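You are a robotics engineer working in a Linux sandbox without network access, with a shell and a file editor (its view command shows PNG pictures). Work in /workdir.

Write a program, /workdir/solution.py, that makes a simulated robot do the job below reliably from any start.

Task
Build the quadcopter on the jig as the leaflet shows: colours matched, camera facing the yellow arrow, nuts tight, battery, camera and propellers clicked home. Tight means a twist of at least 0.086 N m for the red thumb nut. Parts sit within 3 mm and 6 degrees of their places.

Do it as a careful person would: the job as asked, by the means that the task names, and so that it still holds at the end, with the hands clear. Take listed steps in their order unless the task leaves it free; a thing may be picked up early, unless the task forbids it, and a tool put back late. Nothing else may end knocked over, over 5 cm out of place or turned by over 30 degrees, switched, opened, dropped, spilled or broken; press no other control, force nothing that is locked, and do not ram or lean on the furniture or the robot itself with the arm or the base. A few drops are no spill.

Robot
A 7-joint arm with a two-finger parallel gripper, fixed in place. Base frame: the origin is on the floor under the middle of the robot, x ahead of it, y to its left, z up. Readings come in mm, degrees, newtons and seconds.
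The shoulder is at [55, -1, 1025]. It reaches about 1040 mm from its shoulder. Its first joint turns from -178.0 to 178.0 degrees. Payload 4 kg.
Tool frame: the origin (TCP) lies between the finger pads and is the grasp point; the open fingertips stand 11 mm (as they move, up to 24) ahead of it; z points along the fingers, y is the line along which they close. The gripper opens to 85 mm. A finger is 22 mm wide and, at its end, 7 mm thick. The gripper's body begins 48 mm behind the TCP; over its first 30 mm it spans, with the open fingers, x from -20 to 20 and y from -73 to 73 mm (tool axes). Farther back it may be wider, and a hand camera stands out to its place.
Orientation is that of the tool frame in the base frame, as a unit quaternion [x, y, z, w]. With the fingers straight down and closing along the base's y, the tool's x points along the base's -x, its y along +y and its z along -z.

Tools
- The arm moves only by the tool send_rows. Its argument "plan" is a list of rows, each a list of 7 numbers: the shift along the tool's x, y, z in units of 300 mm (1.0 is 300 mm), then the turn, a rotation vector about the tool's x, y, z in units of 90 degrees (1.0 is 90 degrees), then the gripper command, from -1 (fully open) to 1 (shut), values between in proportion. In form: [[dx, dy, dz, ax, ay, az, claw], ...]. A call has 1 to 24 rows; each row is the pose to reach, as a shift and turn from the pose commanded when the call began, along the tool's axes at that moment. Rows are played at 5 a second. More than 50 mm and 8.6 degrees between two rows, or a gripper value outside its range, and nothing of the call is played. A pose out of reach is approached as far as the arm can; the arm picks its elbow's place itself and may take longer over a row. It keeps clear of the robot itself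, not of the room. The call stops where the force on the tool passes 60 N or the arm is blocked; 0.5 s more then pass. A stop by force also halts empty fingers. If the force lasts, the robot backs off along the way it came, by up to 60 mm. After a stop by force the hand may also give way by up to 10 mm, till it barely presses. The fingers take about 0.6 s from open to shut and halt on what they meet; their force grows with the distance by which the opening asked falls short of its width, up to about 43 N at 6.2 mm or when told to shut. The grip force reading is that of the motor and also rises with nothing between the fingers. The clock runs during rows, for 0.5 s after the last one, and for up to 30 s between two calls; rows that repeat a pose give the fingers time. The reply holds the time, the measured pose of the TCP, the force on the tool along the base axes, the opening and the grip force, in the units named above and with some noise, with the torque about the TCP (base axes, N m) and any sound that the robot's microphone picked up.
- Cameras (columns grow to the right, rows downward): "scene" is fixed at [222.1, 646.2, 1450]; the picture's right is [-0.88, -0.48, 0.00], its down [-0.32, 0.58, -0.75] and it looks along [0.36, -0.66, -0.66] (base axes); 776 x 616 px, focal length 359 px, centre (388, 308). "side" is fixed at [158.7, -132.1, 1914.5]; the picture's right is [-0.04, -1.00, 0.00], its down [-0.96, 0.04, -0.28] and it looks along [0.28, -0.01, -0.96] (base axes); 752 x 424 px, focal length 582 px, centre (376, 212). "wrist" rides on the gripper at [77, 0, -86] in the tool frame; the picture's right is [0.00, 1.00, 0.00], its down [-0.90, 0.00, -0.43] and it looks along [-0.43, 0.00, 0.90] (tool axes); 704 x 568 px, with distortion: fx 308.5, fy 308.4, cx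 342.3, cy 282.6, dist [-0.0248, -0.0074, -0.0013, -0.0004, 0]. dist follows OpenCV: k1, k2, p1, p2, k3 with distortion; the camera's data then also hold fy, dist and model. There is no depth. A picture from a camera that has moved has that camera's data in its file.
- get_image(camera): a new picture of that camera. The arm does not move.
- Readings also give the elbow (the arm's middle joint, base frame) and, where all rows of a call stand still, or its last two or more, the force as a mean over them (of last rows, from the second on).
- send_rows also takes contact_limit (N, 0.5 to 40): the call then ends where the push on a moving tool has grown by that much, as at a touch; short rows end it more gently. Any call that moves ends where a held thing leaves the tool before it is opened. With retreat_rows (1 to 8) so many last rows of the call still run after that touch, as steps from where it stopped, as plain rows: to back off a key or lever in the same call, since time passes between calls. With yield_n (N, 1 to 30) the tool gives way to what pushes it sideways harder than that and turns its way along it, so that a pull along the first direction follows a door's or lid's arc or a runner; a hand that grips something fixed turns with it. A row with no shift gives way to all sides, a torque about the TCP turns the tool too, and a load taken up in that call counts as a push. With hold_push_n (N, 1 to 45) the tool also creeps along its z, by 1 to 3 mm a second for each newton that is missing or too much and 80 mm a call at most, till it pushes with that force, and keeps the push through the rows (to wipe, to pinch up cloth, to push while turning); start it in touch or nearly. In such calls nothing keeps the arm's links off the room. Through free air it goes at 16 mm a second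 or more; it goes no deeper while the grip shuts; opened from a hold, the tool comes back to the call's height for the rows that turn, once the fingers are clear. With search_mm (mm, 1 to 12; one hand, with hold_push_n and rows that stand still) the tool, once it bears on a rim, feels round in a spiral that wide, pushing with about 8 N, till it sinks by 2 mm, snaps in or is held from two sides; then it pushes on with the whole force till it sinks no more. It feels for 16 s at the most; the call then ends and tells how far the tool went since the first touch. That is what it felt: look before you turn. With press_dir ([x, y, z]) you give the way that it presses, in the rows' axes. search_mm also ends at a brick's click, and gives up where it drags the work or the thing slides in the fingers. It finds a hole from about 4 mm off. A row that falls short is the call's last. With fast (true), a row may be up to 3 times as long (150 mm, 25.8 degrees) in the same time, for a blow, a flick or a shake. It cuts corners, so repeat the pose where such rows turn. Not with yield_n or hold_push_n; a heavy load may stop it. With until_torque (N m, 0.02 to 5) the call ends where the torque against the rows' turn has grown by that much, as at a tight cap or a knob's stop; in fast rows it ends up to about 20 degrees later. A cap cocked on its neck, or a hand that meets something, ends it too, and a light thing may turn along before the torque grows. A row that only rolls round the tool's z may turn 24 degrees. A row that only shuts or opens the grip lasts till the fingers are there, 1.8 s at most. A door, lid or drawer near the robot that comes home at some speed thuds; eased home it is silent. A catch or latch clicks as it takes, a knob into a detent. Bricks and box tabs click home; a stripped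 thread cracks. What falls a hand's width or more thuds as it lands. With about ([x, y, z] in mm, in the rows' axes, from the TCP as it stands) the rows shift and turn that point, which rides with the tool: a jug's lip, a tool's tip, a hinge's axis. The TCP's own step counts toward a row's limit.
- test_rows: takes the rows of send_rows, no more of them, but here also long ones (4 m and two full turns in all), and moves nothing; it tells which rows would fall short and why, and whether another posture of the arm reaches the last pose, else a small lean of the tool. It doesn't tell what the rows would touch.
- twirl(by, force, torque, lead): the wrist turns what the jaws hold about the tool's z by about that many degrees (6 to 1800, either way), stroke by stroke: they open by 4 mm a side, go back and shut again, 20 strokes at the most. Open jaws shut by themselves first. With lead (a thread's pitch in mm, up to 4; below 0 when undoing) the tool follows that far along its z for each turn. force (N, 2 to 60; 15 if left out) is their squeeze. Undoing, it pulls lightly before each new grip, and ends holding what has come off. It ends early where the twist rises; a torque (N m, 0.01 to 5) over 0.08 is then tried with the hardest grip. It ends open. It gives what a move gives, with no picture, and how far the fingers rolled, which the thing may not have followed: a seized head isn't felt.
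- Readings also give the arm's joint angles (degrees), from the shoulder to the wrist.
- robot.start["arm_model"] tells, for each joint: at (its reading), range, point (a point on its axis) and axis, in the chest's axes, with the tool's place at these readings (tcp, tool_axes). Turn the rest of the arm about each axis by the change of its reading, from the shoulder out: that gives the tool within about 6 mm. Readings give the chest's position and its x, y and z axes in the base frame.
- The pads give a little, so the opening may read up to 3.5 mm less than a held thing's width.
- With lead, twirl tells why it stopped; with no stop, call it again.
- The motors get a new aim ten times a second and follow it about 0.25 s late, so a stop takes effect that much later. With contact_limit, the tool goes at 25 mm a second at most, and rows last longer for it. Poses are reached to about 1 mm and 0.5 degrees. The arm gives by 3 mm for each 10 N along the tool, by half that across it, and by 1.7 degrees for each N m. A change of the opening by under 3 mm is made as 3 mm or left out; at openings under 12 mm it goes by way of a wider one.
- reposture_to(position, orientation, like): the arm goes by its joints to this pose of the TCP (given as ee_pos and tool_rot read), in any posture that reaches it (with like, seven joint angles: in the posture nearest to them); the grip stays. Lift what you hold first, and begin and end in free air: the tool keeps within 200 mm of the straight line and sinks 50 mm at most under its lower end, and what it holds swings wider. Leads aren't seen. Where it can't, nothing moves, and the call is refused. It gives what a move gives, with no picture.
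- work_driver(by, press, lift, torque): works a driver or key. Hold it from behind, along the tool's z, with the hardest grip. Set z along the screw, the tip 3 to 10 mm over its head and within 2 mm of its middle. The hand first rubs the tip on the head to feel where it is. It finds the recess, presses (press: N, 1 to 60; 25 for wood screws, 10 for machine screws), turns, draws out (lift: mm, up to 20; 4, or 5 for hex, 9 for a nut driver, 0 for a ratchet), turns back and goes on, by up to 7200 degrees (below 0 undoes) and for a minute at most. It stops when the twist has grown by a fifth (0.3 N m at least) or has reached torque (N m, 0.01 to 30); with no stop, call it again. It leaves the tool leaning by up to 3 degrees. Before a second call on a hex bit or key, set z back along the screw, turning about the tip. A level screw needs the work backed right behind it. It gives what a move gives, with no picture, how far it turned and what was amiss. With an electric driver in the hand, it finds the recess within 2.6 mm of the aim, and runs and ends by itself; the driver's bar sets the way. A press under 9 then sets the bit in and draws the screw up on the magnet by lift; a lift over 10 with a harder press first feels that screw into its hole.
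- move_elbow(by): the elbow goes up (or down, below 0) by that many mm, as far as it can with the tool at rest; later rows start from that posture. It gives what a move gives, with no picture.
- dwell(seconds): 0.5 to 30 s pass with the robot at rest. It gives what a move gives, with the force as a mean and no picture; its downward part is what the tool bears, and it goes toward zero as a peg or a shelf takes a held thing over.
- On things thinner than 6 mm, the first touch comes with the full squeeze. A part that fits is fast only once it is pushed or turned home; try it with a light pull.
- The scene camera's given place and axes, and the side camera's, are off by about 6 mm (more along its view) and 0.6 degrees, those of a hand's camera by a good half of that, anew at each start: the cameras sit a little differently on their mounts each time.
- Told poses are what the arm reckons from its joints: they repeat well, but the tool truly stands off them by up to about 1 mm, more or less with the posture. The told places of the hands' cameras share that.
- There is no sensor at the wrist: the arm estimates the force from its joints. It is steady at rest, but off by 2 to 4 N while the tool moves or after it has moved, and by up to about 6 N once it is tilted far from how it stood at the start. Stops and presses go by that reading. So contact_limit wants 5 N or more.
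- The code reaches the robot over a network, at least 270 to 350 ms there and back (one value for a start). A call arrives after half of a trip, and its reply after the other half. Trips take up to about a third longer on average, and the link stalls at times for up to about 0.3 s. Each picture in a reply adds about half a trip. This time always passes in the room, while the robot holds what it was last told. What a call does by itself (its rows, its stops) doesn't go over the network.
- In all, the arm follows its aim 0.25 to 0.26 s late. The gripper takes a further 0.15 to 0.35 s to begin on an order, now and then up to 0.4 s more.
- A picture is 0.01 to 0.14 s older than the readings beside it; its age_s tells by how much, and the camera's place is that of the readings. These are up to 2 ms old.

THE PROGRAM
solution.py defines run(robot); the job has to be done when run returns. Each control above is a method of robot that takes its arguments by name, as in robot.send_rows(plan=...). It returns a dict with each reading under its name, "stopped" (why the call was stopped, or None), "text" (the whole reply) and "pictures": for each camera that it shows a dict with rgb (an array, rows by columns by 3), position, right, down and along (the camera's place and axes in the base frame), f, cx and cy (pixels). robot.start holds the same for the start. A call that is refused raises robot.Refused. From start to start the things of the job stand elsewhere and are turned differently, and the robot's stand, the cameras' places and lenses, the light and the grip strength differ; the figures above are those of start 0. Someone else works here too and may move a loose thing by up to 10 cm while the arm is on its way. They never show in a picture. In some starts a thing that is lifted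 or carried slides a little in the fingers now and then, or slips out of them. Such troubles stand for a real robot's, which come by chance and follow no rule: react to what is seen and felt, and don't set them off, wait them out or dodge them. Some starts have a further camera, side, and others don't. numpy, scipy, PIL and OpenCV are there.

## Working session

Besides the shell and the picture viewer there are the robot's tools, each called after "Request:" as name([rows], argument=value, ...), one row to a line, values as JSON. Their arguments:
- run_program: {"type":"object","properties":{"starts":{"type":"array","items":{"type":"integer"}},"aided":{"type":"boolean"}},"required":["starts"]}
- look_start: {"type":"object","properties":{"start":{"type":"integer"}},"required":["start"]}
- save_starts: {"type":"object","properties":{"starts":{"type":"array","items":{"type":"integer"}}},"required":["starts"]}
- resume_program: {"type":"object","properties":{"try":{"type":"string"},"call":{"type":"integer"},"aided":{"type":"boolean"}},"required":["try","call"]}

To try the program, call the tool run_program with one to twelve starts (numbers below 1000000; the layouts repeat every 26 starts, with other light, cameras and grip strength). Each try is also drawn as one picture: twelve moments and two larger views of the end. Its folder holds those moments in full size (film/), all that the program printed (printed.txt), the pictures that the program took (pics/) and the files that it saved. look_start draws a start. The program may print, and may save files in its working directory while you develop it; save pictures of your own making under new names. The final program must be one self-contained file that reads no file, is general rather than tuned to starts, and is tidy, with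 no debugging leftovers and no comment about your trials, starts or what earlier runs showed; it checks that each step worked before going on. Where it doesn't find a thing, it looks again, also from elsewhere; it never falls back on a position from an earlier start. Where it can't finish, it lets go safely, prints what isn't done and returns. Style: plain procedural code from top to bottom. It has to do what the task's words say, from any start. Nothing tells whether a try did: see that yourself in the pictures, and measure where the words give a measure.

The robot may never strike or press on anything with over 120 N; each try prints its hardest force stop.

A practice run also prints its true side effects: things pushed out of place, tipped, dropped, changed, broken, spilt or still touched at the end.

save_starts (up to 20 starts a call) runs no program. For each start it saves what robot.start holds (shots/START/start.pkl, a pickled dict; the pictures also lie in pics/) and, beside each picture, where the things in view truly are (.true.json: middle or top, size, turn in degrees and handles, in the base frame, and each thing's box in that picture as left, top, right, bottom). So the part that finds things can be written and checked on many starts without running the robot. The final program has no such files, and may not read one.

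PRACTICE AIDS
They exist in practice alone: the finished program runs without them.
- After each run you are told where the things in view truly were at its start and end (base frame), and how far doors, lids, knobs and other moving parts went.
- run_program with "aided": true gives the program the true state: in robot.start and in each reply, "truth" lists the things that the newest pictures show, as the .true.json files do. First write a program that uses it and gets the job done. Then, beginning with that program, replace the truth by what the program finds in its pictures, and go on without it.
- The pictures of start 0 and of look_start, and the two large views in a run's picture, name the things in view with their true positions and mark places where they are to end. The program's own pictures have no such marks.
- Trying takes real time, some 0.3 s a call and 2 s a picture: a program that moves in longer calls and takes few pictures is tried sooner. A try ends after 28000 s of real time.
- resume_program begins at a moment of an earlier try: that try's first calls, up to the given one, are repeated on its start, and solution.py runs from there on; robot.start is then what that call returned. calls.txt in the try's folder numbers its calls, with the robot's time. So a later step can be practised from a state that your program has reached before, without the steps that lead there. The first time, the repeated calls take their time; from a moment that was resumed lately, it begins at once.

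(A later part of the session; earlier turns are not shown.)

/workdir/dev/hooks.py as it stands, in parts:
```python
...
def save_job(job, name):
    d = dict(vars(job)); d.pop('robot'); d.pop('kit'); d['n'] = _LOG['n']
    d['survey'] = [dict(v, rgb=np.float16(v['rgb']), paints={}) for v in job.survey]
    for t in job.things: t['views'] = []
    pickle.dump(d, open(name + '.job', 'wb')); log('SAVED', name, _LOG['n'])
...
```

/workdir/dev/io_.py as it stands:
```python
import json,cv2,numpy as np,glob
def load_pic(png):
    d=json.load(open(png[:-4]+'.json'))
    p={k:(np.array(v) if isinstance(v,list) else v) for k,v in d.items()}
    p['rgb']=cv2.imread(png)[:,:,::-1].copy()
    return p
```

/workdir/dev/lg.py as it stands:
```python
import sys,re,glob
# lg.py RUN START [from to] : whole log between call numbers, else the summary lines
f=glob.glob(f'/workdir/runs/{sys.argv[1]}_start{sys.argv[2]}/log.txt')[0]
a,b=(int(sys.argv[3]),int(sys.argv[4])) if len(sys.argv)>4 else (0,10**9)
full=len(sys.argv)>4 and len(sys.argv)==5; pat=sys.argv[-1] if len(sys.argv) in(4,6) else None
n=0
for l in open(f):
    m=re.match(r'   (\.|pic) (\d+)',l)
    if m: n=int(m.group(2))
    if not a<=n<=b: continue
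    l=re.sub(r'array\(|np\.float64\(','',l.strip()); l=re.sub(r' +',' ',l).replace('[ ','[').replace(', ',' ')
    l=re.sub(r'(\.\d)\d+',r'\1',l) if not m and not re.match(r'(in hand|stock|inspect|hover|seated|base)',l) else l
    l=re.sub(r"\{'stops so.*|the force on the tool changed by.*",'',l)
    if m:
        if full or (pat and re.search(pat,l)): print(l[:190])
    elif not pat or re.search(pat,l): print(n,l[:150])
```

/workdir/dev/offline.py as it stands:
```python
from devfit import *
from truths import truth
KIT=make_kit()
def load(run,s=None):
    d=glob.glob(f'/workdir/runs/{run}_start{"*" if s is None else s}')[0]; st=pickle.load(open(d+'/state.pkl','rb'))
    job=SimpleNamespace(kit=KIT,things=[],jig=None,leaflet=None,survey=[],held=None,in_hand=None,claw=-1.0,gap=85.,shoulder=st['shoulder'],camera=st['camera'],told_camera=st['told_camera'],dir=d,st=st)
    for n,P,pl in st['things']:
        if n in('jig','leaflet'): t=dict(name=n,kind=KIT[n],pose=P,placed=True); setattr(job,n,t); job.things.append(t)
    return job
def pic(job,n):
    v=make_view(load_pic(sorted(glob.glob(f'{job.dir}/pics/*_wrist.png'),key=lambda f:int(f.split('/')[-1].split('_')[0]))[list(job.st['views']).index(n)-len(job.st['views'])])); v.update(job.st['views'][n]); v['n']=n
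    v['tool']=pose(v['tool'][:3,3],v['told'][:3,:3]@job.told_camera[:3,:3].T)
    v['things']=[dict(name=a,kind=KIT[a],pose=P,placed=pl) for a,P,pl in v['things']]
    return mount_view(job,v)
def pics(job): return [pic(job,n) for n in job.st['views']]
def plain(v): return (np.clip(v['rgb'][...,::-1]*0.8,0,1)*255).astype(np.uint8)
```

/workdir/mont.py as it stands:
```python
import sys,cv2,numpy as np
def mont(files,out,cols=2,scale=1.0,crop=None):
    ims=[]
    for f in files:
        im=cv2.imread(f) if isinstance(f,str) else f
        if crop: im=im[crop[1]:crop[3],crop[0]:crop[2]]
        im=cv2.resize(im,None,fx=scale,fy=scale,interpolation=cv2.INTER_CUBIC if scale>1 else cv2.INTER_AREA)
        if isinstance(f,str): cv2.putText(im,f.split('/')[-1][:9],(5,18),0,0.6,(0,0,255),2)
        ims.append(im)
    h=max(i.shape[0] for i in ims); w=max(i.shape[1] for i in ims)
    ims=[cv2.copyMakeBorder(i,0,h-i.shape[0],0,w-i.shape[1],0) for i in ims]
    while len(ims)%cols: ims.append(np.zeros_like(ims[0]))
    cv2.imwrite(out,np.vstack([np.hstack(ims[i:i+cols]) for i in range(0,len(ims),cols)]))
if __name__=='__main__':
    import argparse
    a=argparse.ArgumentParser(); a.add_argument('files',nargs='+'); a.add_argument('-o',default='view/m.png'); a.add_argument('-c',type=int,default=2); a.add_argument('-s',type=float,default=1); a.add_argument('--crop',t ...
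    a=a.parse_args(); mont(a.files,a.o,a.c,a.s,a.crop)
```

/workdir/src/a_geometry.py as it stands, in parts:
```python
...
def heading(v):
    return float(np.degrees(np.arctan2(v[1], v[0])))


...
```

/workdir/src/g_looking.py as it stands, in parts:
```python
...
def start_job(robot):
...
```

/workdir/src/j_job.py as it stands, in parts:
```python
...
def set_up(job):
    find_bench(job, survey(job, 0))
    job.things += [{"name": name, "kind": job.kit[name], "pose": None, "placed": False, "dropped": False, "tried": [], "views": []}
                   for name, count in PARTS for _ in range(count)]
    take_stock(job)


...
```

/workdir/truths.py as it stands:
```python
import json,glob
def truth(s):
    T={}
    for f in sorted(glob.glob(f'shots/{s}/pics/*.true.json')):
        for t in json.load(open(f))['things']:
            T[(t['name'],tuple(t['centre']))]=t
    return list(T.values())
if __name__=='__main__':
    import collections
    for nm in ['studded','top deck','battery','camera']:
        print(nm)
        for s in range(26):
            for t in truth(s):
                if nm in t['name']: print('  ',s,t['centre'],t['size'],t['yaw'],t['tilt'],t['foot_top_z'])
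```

```bash
cd /workdir && python dev/lg.py 019 51 0 2000 'plan|inspect|TROUBLE|STEP|grip' | tail -42; python dev/lg.py 019 36 0 2000 'plan|inspect|TROUBLE|STEP|grip' | tail -42
```

```text
479 plan camera inf 1500 None
479 plan camera inf 1500 None
479 plan camera inf 1500 None
479 plan camera inf 1500 None
479 plan camera inf 1500 None
479 plan camera inf 1500 None
479 plan camera inf 1500 None
479 plan camera inf 1500 None
479 plan camera inf 1500 None
479 plan camera inf 1500 None
479 plan camera inf 1500 None
479 plan camera inf 1500 None
479 TROUBLE there is no way to move the camera
. 481 set_gap<look_at<inspect 1482.8 [464.5 585.5 820.9] F [0.1 1.3 1.3] gap 85.1 0.0 q [54 52 -4 75 10 30 -12]
485 inspect camera 0.86 ([-0.02 -0.87 -2.06]) [542.48 598.92 749.64]) [0.45 -0.89 -0. ]))
485 plan camera inf 1500 None
485 plan camera inf 1500 None
485 plan camera inf 1500 None
485 plan camera inf 1500 None
485 plan camera inf 1500 None
485 plan camera inf 1500 None
485 plan camera inf 1500 None
485 plan camera inf 1500 None
485 plan camera inf 1500 None
485 plan camera inf 1500 None
485 plan camera inf 1500 None
485 plan camera inf 1500 None
485 plan camera inf 1500 None
485 plan camera inf 1500 None
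485 plan camera inf 1500 None
485 plan camera inf 1500 None
485 plan camera inf 1500 None
485 plan camera inf 1500 None
485 plan camera inf 1500 None
485 plan camera inf 1500 None
485 plan camera inf 1500 None
485 plan camera inf 1500 None
485 plan camera inf 1500 None
485 plan camera inf 1500 None
485 plan camera inf 1500 None
485 plan camera inf 1500 None
485 TROUBLE there is no way to move the camera
287 grip nut -0.4 16.9 17.4 [0.3 -0.1 0.0 0.2 0.1 -0.1]
292 TROUBLE the nut slipped out of the fingers
. 294 set_gap<look_at<inspect 673.2 [531.8 8.7 830.3] F [-0.8 0.6 0.2] gap 85.0 0.1 q [4 36 6 99 -5 44 -14]
298 inspect nut 0.0 False
. 299 set_gap<look_at<inspect 679.2 [485.4 64.8 825.8] F [-1.6 -0.3 0.0] gap 85.0 0.1 q [13 28 4 120 -1 20 -7]
303 inspect nut 0.25 ([129.33 56.48 16.35]) [657.74 66.33 763.41]) [-0.01 -0.  -1. ]))
. 304 set_gap<look_at<inspect 686.6 [553.0 -31.8 840.1] F [-1.1 -1.2 0.3] gap 85.0 0.0 q [-20 35 -22 106 23 31 55]
309 inspect nut 0.92 ([145.06 60.22 1.16]) [673.47 70.07 748.22]) [0.78 -0.63 0. ]))
. 310 set_gap<look_at<inspect 696.4 [447.3 -26.4 931.3] F [-0.5 -0.1 0.0] gap 85.0 0.0 q [5 12 12 119 -7 38 -48]
314 inspect nut 0.87 ([-0.22 -0.39 -0.47]) [673.25 69.68 747.76]) [0.83 -0.56 -0. ]))
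314 plan nut inf 1500 None
314 plan nut inf 1500 None
314 plan nut inf 1500 None
314 plan nut inf 1500 None
314 plan nut inf 1500 None
314 plan nut inf 1500 None
314 plan nut inf 1500 None
314 plan nut inf 1500 None
314 plan nut 0.7 1260 ((0 0 2.3) 2.5 0 0 0 6.7) 0.0) -90)
320 grip nut -0.0 16.6 17.4 [-0.3 0.5 0.3 -0.1 -0.0 0.1]
329 STEP 7 nut (727 138)
. 330 set_gap<look_at<inspect 730.0 [609.0 -2.0 805.1] F [-0.5 -0.6 -1.6] gap 85.0 0.0 q [-10 48 -16 83 15 51 49]
334 inspect nut 0.92 ([-0.03 0.21 -0.32]) [608.39 -3.48 747.98]) [0.49 0.87 -0. ]))
334 plan nut inf 1500 None
334 plan nut inf 1500 None
334 plan nut inf 1094 None
334 plan nut inf 1094 None
334 plan nut 9.1 1096 ((0 0 2.3) 0.5 45 45 0 4.7) 3.0) -90)
340 grip nut -0.0 16.9 17.4 [0.0 0.1 0.2 -0.0 0.0 0.1]
351 STEP 7 nut (762 140)
. 352 set_gap<look_at<inspect 768.6 [555.4 -8.7 793.3] F [-0.5 -0.4 -0.9] gap 85.3 0.0 q [12 45 19 139 14 -50 -17]
355 TROUBLE no free way
357 TROUBLE no free way
359 TROUBLE no free way
361 TROUBLE no free way
363 TROUBLE no free way
365 TROUBLE no free way
367 TROUBLE no free way
369 TROUBLE no free way
371 TROUBLE no free way
373 TROUBLE no free way
375 TROUBLE no free way
```

```bash
cd /workdir && python dev/lg.py 019 36 340 360 | cut -c1-200; python - <<'E'
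import sys; sys.path.insert(0,'dev')
from offline import *
for s in (37,51):
    job=load('019',s); print(s,job.shoulder, job.jig['pose'][:3,3], heading(job.jig['pose'][:3,0]))
    for n,P,pl in job.st['things']:
        if P is not None and not pl: print('  ',n,P[:3,3].round(),round(heading(P[:3,0])),P[:3,2].round(2),round(np.linalg.norm((P[:3,3]-job.shoulder)[:2])), round(heading(P[:3,3]-job.shoulder)))
E
python - <<'E'
import sys; sys.path.insert(0,'/workdir')
import os; os.chdir('/workdir')
from truths import truth
for s in (11,25):
    for t in truth(s):
        if t['name'] in ('battery',) or 'camera' in t['name'] or 'battery' in t['name']: print(s,t['name'],t['centre'],t['yaw'])
E
```

```text
. 340 set_gap<pick_up<take 749.8 [616.5 10.2 767.2] F [-0.9 -0.2 1.2] gap 16.9 46.7 q [17 78 2 37 27 100 40]
340 grip nut -0.0 16.9 17.4 [0.0 0.1 0.2 -0.0 0.0 0.1]
pic 341
341 hold nut 0.3 [-0.3 -0. -0. -0. 0. -0. ]
. 342 feel_to<pick_up 751.9 [616.4 10.2 780.9] F [0.0 -1.4 -0.6] gap 16.9 47.3 q [17 76 2 37 27 101 40]
. 343 move<pick_up 752.9 [616.8 10.2 796.8] F [0.3 -2.3 0.5] gap 16.9 46.9 q [17 75 3 37 27 102 41]
. 344 travel<put_down 757.3 [571.5 -5.7 809.6] F [-0.8 -0.7 0.2] gap 16.9 46.9 q [24 40 29 131 23 -27 -25]
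. 345 travel<put_down<set_aside 758.7 [571.8 -5.8 809.9] F [-0.9 0.0 0.3] gap 16.9 46.8 q [19 38 22 131 15 -26 -16]
. 346 travel<put_down 760.1 [583.9 -9.4 790.9] F [-2.7 -1.6 1.4] gap 16.9 46.7 q [12 46 19 134 15 -44 -19]
pic 347
347 in hand nut 0.4 [0. -0. 0. -0. -0. -0.]
347 in hand nut 0.35 [0.05 -0. 0.04 -0. -0.33 -0.02]
347 in hand nut 0.4 [0.05 -0. 0.01 -0. -0.14 -0.02]
. 348 move<put_down 761.6 [583.9 -9.0 785.9] F [-2.1 0.1 1.1] gap 16.9 46.1 q [12 46 19 134 14 -45 -19]
. 349 feel_to<put_down 764.2 [583.9 -8.7 765.3] F [-3.5 -0.6 1.3] gap 16.9 46.3 q [12 51 18 134 13 -51 -18] stopped in row 7: touch
. 350 set_gap<let_go<put_down 765.6 [584.0 -8.6 765.3] F [-2.9 0.0 0.4] gap 22.7 0.0 q [12 51 18 134 13 -50 -18]
. 351 move<let_go 766.8 [555.2 -9.4 794.0] F [-0.3 -0.6 -0.9] gap 22.7 0.0 q [12 45 19 139 14 -50 -17]
351 STEP 7 nut (762 140)
. 352 set_gap<look_at<inspect 768.6 [555.4 -8.7 793.3] F [-0.5 -0.4 -0.9] gap 85.3 0.0 q [12 45 19 139 14 -50 -17]
. 353 travel<look_from 774.7 [559.4 -62.4 828.5] F [-1.0 -0.6 -0.2] gap 85.3 0.1 q [-49 66 -80 104 -102 -69 126]
. 354 travel<look_from<look_at 777.4 [559.5 -62.4 828.7] F [-2.2 -0.5 -0.6] gap 85.3 0.1 q [-31 40 -35 105 -141 -35 153]
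pic 355
355 TROUBLE no free way
. 356 recover<build 779.2 [559.5 -62.4 828.5] F [-2.1 -0.4 -0.5] gap 85.3 0.1 q [-31 40 -35 105 -141 -35 153]
. 357 set_gap<look_at<check_work 780.2 [559.5 -62.4 828.6] F [-2.1 -0.4 -0.5] gap 85.3 0.0 q [-31 40 -35 105 -141 -35 153]
357 TROUBLE no free way
. 358 recover<build 781.6 [559.5 -62.4 828.6] F [-2.1 -0.5 -0.5] gap 85.3 0.0 q [-31 40 -35 105 -141 -35 153]
. 359 set_gap<look_at<check_work 782.6 [559.5 -62.4 828.6] F [-2.2 -0.4 -0.5] gap 85.3 0.0 q [-31 40 -35 105 -141 -35 153]
359 TROUBLE no free way
. 360 recover<build 784.0 [559.5 -62.4 828.6] F [-2.2 -0.4 -0.5] gap 85.3 0.1 q [-31 40 -35 105 -141 -35 153]
37 [  60.2    0.1 1024.6] [427.78 364.92 749.58] 135.13070157710425
   green propeller [639.  62. 764.] 108 [0. 0. 1.] 582 6
   green propeller [809. 101. 763.] 106 [0. 0. 1.] 755 8
   orange propeller [752.  88. 764.] 97 [0. 0. 1.] 697 7
   orange propeller [696.  75. 763.] 99 [ 0. -0.  1.] 640 7
   battery [460. 708. 754.] 85 [-0.  0.  1.] 813 61
   camera [413. 560. 750.] -49 [0.98 0.21 0.  ] 662 58
51 [  59.9    0.  1024.8] [462.91 258.35 749.63] 134.71398677026409
   green propeller [ 711. -118.  765.] 167 [0. 0. 1.] 662 -10
   green propeller [764.  48. 764.] 165 [ 0. -0.  1.] 706 4
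   orange propeller [747.  -8. 765.] 156 [ 0. -0.  1.] 687 -1
   orange propeller [729. -62. 765.] 158 [0. 0. 1.] 672 -5
   camera [542. 600. 752.] 119 [ 0.42 -0.91 -0.  ] 770 51
11 blue flight battery [460.0, 707.0, 753.0] 84.0
11 white nose camera [412.0, 564.0, 750.0] 93.0
25 blue flight battery [316.0, 610.0, 753.0] 142.0
25 white nose camera [546.0, 601.0, 750.0] 17.0
```

```bash
cd /workdir && cat dev/show.py | head -30; python dev/show.py 019 37 427 428 c=2 && cp view/a.png view/b.png; python dev/show.py 019 51 483 484 c=2; python - <<'E'
import cv2,numpy as np
a=cv2.imread('/workdir/view/a.png'); b=cv2.imread('/workdir/view/b.png'); print(a.shape,b.shape)
cv2.imwrite('/workdir/view/a.png',np.vstack([b,a]))
E
```

```text
# show.py RUN START n1 n2 ... : pictures with the believed outlines -> view/a.png
import sys; sys.path.insert(0,'/workdir/dev')
from offline import *
job=load(sys.argv[1],sys.argv[2]); a=sys.argv[3:]; raw='raw' in a; box=None; cols=3
for x in a:
    if x.startswith('box='): box=tuple(map(int,x[4:].split(',')))
    if x.startswith('c='): cols=int(x[2:])
ims=[]
for n in [int(x) for x in a if x.isdigit()]:
    v=pic(job,n); cam=inverse(v['pose'])
    items=[(t['kind']['shape'],cam@t['pose']) for t in v['things'] if t['pose'] is not None and t['name'] not in('jig','leaflet') and not (t['name']==v['held'] and not t['placed']) and np.linalg.norm((cam@t['pose'])[:3,3])<300]
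    if v['held']: items.append((KIT[v['held']]['shape'],inverse(job.camera)@v['in_hand']))
    b=box or (0,0,704,568)
    im=draw(v,[] if raw else items,1300/cols/(b[2]-b[0]),box=b); cv2.putText(im,str(n),(4,16),0,0.6,(0,0,255),2); ims.append(im)
mont(ims,'view/a.png',cols)Traceback (most recent call last):
  File "/workdir/dev/show.py", line 10, in <module>
    v=pic(job,n); cam=inverse(v['pose'])
  File "/workdir/dev/offline.py", line 11, in pic
    v=make_view(load_pic(sorted(glob.glob(f'{job.dir}/pics/*_wrist.png'),key=lambda f:int(f.split('/')[-1].split('_')[0]))[list(job.st['views']).index(n)-len(job.st['views'])])); v.update(job.st['views'][n]); v['n']=n
                                                                                                                           ~~~~~~~~~~~~~~~~~~~~~~~~~~~^^^
ValueError: 428 is not in list
Traceback (most recent call last):
  File "/workdir/dev/show.py", line 10, in <module>
    v=pic(job,n); cam=inverse(v['pose'])
  File "/workdir/dev/offline.py", line 11, in pic
    v=make_view(load_pic(sorted(glob.glob(f'{job.dir}/pics/*_wrist.png'),key=lambda f:int(f.split('/')[-1].split('_')[0]))[list(job.st['views']).index(n)-len(job.st['views'])])); v.update(job.st['views'][n]); v['n']=n
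                                                                                                                           ~~~~~~~~~~~~~~~~~~~~~~~~~~~^^^
ValueError: 484 is not in list
[ WARN:0@0.020] global loadsave.cpp:275 findDecoder imread_('/workdir/view/b.png'): can't open/read file: check file path/integrity
Traceback (most recent call last):
  File "<stdin>", line 2, in <module>
AttributeError: 'NoneType' object has no attribute 'shape'
```

```bash
cd /workdir && python dev/show.py 019 37 427 429 c=2 && cp view/a.png view/b.png; python dev/show.py 019 51 483 485 c=2; python - <<'E'
import cv2,numpy as np
a=cv2.imread('/workdir/view/a.png'); b=cv2.imread('/workdir/view/b.png'); print(a.shape,b.shape)
cv2.imwrite('/workdir/view/a.png',np.vstack([b,a]))
E
```

```text
(524, 1300, 3) (524, 1300, 3)
```

View /workdir/view/a.png

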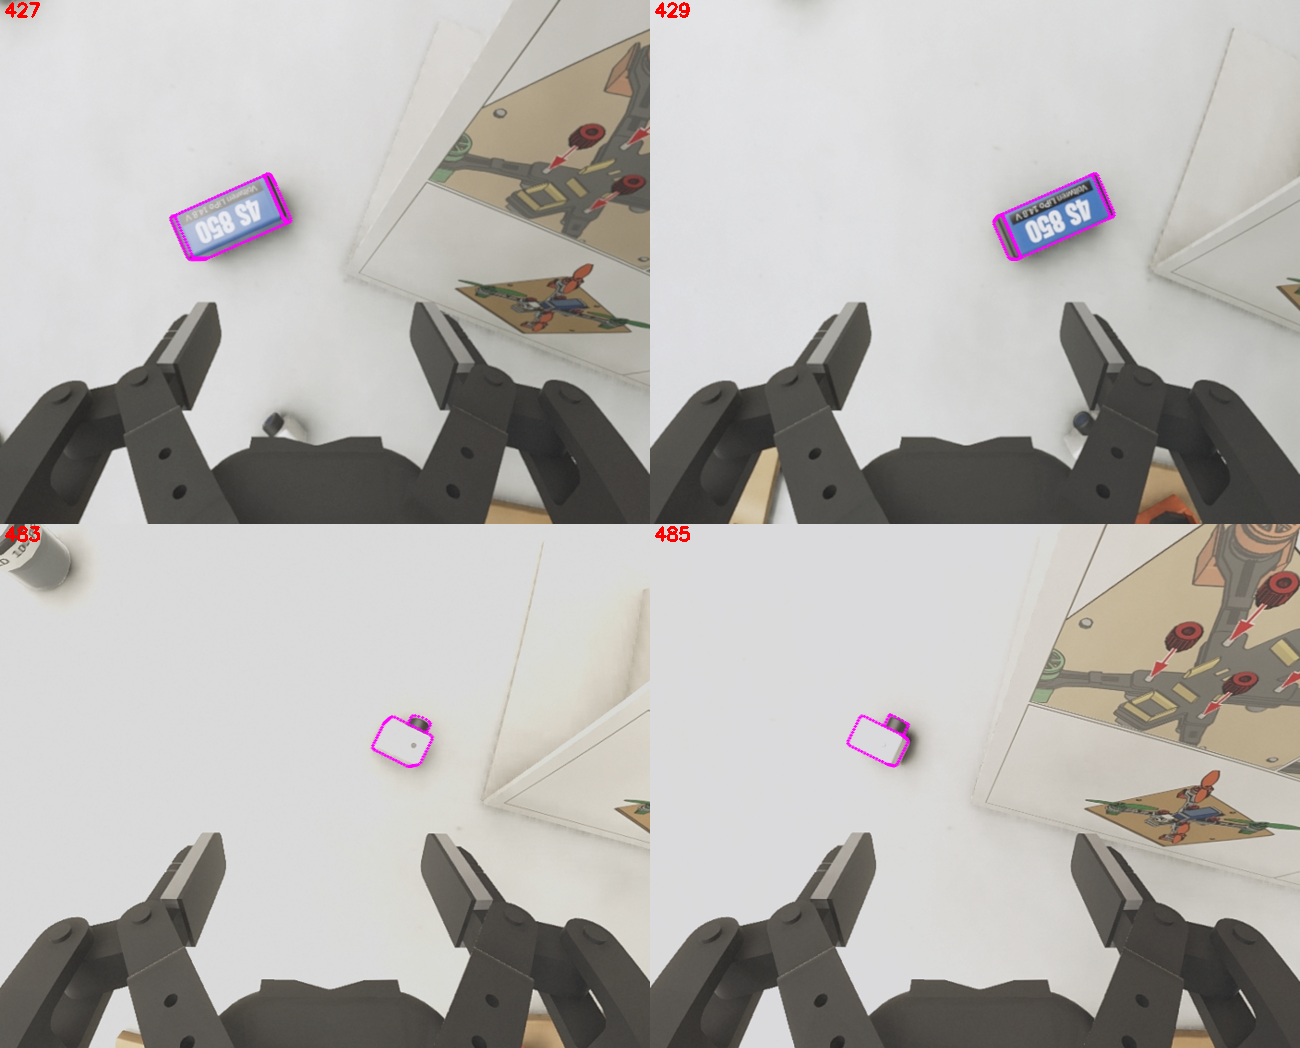

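```bash
cd /workdir && cat dev/t_plan.py | head -60; python - <<'E'
from truths import truth
import collections, numpy as np
c=collections.Counter(t['name'] for s in range(26) for t in truth(s)); print(c)
for t in truth(25): print({k:v for k,v in t.items() if k in('name','centre','size','yaw','tilt')})
E
```

```text
from offline import *
SEAT={'plate':shift(z=10),'deck':shift(z=18),'battery':shift(0,-12,34.1),'camera':shift(0,55,35.4)}
for s in map(int,sys.argv[1:]):
    job=load('008',s); job.survey=pics(job)[:11]; J=job.jig['pose']; print('START',s)
    for n,P in pickle.load(open(f'dev/things_{s}.pkl','rb'))[2:]: job.things.append(dict(name=n,kind=KIT[n],pose=P,placed=False,tried=[],dropped=False,views=best_views(job.survey,P[:3,3],2)))
    C=list(zip(CORNERS,('green','orange')*2))
    steps=[('plate',SEAT['plate'])]+[(c+' arm',turn(z=a)@shift(76,0,13)) for a,c in C]+[('deck',SEAT['deck'])]+[('nut',turn(z=a)@shift(42.43,0,28)) for a,c in C]+[(n,SEAT[n]) for n in('battery','camera')]+[(c+' propeller',turn(z=a)@shift(120,0,40.4)) for a,c in C]
    for n,seat in steps:
        t=[t for t in job.things if t['name']==n and not t['placed']][0]; t0=time.time()
        rest=others(job,t); plan=plan_grip(job,t,[J@x for x in seats(n,seat)],rest,1 if n=='nut' else 56)
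        b=[over_it(t,t['pose'],rest,(4,9,15,22,30),-1),over_it(t,J@seat,rest,(0,10,20),3)]
        if any(b): print('    blockers',[x and x['name'] for x in b])
        if not plan: plan_grip(job,t,parking_places(job,t,t['kind']['lies'][0]),rest)
        if time.time()-t0>3: print('    time',time.time()-t0)
        t['pose']=J@seat; t['placed']=True
Counter({'red thumb nut': 104, 'green motor arm': 52, 'orange motor arm': 52, 'green two-blade propeller': 52, 'orange two-blade propeller': 52, 'studded bottom plate': 26, 'top deck': 26, 'blue flight battery': 26, 'white nose camera': 26})
{'name': 'studded bottom plate', 'centre': [536.0, 93.0, 762.0], 'size': [89.0, 140.0, 20.0], 'yaw': -157.0, 'tilt': 9}
{'name': 'green motor arm', 'centre': [206.0, 305.0, 758.0], 'size': [123.0, 28.0, 36.0], 'yaw': 144.0, 'tilt': 0}
{'name': 'orange motor arm', 'centre': [304.0, 355.0, 758.0], 'size': [123.0, 28.0, 36.0], 'yaw': -45.0, 'tilt': 0}
{'name': 'green motor arm', 'centre': [383.0, 464.0, 758.0], 'size': [123.0, 28.0, 36.0], 'yaw': 65.0, 'tilt': 0}
{'name': 'orange motor arm', 'centre': [347.0, 164.0, 758.0], 'size': [123.0, 28.0, 36.0], 'yaw': -32.0, 'tilt': 0}
{'name': 'top deck', 'centre': [689.0, 167.0, 763.0], 'size': [89.0, 140.0, 12.0], 'yaw': -40.0, 'tilt': 0}
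{'name': 'red thumb nut', 'centre': [410.0, 651.0, 747.0], 'size': [18.0, 18.0, 14.0], 'yaw': 150.0, 'tilt': 0}
{'name': 'red thumb nut', 'centre': [356.0, 579.0, 747.0], 'size': [18.0, 18.0, 14.0], 'yaw': -116.0, 'tilt': 0}
{'name': 'red thumb nut', 'centre': [493.0, 545.0, 747.0], 'size': [18.0, 18.0, 14.0], 'yaw': 167.0, 'tilt': 0}
{'name': 'red thumb nut', 'centre': [224.0, 477.0, 755.0], 'size': [18.0, 18.0, 14.0], 'yaw': 15.0, 'tilt': 0}
{'name': 'blue flight battery', 'centre': [316.0, 610.0, 753.0], 'size': [30.0, 68.0, 27.0], 'yaw': 142.0, 'tilt': 0}
{'name': 'white nose camera', 'centre': [546.0, 601.0, 750.0], 'size': [21.0, 29.0, 29.0], 'yaw': 17.0, 'tilt': 90}
{'name': 'green two-blade propeller', 'centre': [712.0, -118.0, 764.0], 'size': [127.0, 18.0, 8.0], 'yaw': -14.0, 'tilt': 0}
{'name': 'orange two-blade propeller', 'centre': [729.0, -62.0, 764.0], 'size': [127.0, 18.0, 8.0], 'yaw': -21.0, 'tilt': 0}
{'name': 'green two-blade propeller', 'centre': [764.0, 48.0, 764.0], 'size': [127.0, 18.0, 8.0], 'yaw': -16.0, 'tilt': 0}
{'name': 'orange two-blade propeller', 'centre': [747.0, -7.0, 764.0], 'size': [127.0, 18.0, 8.0], 'yaw': -23.0, 'tilt': 0}
```

```bash
cd /workdir && cat build.py dev/devfit.py | head -70; ls dev; cat > dev/r_survey.py <<'E'
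def run(robot):
    job = start_job(robot)
    set_up(job)
    save_job(job, 'stock')
E
python build.py dev/r_survey.py; df -h . | tail -1; nproc
```

```text
import glob,sys,re
final='final' in sys.argv[1:]
text='\n\n'.join(open(f).read() for f in sorted(glob.glob('/workdir/src/*.py')))
if final:
    text=''.join(l for l in text.splitlines(True) if not l.rstrip().endswith('#D'))
else:
    text+='\n\n'+open('/workdir/dev/hooks.py').read()
    for f in sys.argv[1:]: text+='\n\n'+open(f).read()
open('/workdir/solution.py','w').write(text)
compile(text,'solution.py','exec'); print(text.count('\n'),'lines')
import sys; sys.path[:0]=['/workdir/dev','/workdir']
import glob,re
_G=globals()
for _f in sorted(glob.glob('/workdir/src/[a-z]_*.py')): exec(compile(open(_f).read(),_f,'exec'),_G)
exec(open('/workdir/dev/hooks.py').read()); log=lambda *a: print(re.sub(r"np.float64\(([^)]*)\)|(-?\d+\.\d\d)\d+",lambda m: m.group(2) or "%.1f"%float(m.group(1))," ".join(map(str,a))))
from io_ import load_pic
from mont import mont
MOUNT0=pose((77,0,-86),np.array([[0,1,0],[-0.9028,0,-0.4301],[-0.4301,0,0.9028]]).T)
def V(run,n,cam='wrist'):
    v=make_view(load_pic(glob.glob(f'/workdir/runs/{run}*/pics/{n:03d}_{cam}.png')[0]))
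    if cam=='wrist':
        for poly in ([(0,425),(130,400),(172,355),(200,325),(232,325),(240,372),(205,470),(215,490),(470,490),(485,468),(440,372),(448,323),(484,323),(515,355),(560,400),(704,420),(704,568),(0,568)],):
            cv2.fillPoly(v['hidden'],[np.array(poly)],1)
    return v
def draw(view,items,s=3,margin=25,gamma=0.7,box=None):
    pts=[]
    for shape,T in items:
        e=outline(view,shape,T)
        if e: pts.append((project(view,apply(T,e['point'])),e['border']))
    allp=np.vstack([p for p,_ in pts]) if pts else np.array([[0,0],[704,568]])
    H,W=view['rgb'].shape[:2]
    x0,y0=np.maximum(allp.min(0)-margin,0).astype(int); x1,y1=np.minimum(allp.max(0)+margin,(W,H)).astype(int)
    if box: x0,y0,x1,y1=box
    if s>20: s=s/max(x1-x0,y1-y0)
    im=(np.clip(view['rgb'][y0:y1,x0:x1,::-1]*0.8,0,1)**gamma*255).astype(np.uint8)
    im=cv2.resize(im,None,fx=s,fy=s,interpolation=cv2.INTER_CUBIC)
    for p,b in pts:
        for q,bb in zip(p,b):
            cv2.circle(im,tuple((((q-(x0,y0))+0.5)*s*16-8).astype(int)),16,(255,0,255) if bb else (255,255,0),-1,cv2.LINE_AA,4)
    return im
def fit_params(build,par,free,views,place,spread,spans=(4,3,2,2,2),psig=2.0,verbose=True):
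    """fit pose vector x and named shape parameters"""
    par=dict(par); x=np.zeros(len(spread)); spread=np.array(spread,float); p0=np.array([par[n] for n in free],float)
    for span in spans:
        sol=build(**par); shape=make_shape(sol,1.5); C=shape['corners']
        dC=[(np.vstack([c for c,_ in build(**{**par,n:par[n]+0.01})])-C)/0.01 for n in free]
        Js=[];ms=[];ws=[]
        for k,v in enumerate(views):
            T=place(x,k); e=outline(v,shape,T)
            if not e: continue
            tg,nm,w=find_edges(v,e,T,span); P=e['point']
            d=C[None]-P[:,None]; al=(d*e['tangent'][:,None]).sum(2); on=np.linalg.norm(d-al[...,None]*e['tangent'][:,None],axis=2)<1e-4
            ia=np.where(on&(al>0),al,1e9).argmin(1); ib=np.where(on&(al<0),-al,1e9).argmin(1); r=np.arange(len(P))
            wa=(-al[r,ib]/(al[r,ia]-al[r,ib]))[:,None]
            f=lambda y,PP: ((project(v,apply(place(y,k),PP))-tg)*nm).sum(1)
            m=f(x,P)
            J=[(f(x+0.01*ee,P)-m)/0.01 for ee in np.eye(len(x))]+[(f(x,P+0.01*(D[ia]*wa+D[ib]*(1-wa)))-m)/0.01 for D in dC]
            Js.append(np.array(J).T); ms.append(m); ws.append(w)
        J=np.vstack(Js); m=np.concatenate(ms); w=np.concatenate(ws)
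        sp=np.r_[spread,np.full(len(free),psig)]; cur=np.r_[x,np.array([par[n] for n in free])-p0]; st=np.zeros(len(sp))
        for sc in np.array([0.6,0.4,0.25,0.2,0.2])*span:
            rb=w/(1+((m+J@st)/max(sc,0.6))**2)**2
            cov=np.linalg.inv(J.T@(J*rb[:,None])+np.diag(sp**-2.)); st=-cov@(J.T@(rb*m)+cur/sp**2)
        x=x+st[:len(x)]
        for n,d in zip(free,st[len(x):]): par[n]+=d
    res=m+J@st; ok=(abs(res)<1)&(w>0)
    if verbose:
        print('support %.2f rms %.2f'%(ok.mean(),res[ok].std()),' '.join('%s=%.2f(%.2f)'%(n,par[n],s) for n,s in zip(free,np.sqrt(np.diag(cov))[len(x):])))
    return x,par
__pycache__
deck005.npy
devfit.py
explore.py
hooks.py
inh.py
io_.py
jig005.npy
jig_1.npy
jig_10.npy
jig_14.npy
jig_15.npy
jig_20.npy
jig_22.npy
jig_24.npy
jig_3.npy
jig_5.npy
jig_7.npy
jig_8.npy
jig_9.npy
lg.py
m_common.py
m_hand.py
m_jig.py
m_leaf.py
m_parts.py
m_plate.py
mount005.npy
offline.py
ortho.py
plate005.npy
props.py
r_bat.py
r_first.py
r_nut.py
r_nut2.py
r_nut3.py
r_nutlook.py
r_survey.py
show.py
solution_018.py
solution_019.py
t_bias.py
t_env.py
t_find.py
t_flip.py
t_loc.py
t_maps.py
t_plan.py
t_prop.py
things_0.pkl
things_10.pkl
things_14.pkl
things_15.pkl
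things_16.pkl
things_25.pkl
things_4.pkl
things_9.pkl
track.py
zerr.py
zerr2.py
1618 lines
/dev/vda        252G  3.4G   78G   5% /
2
```

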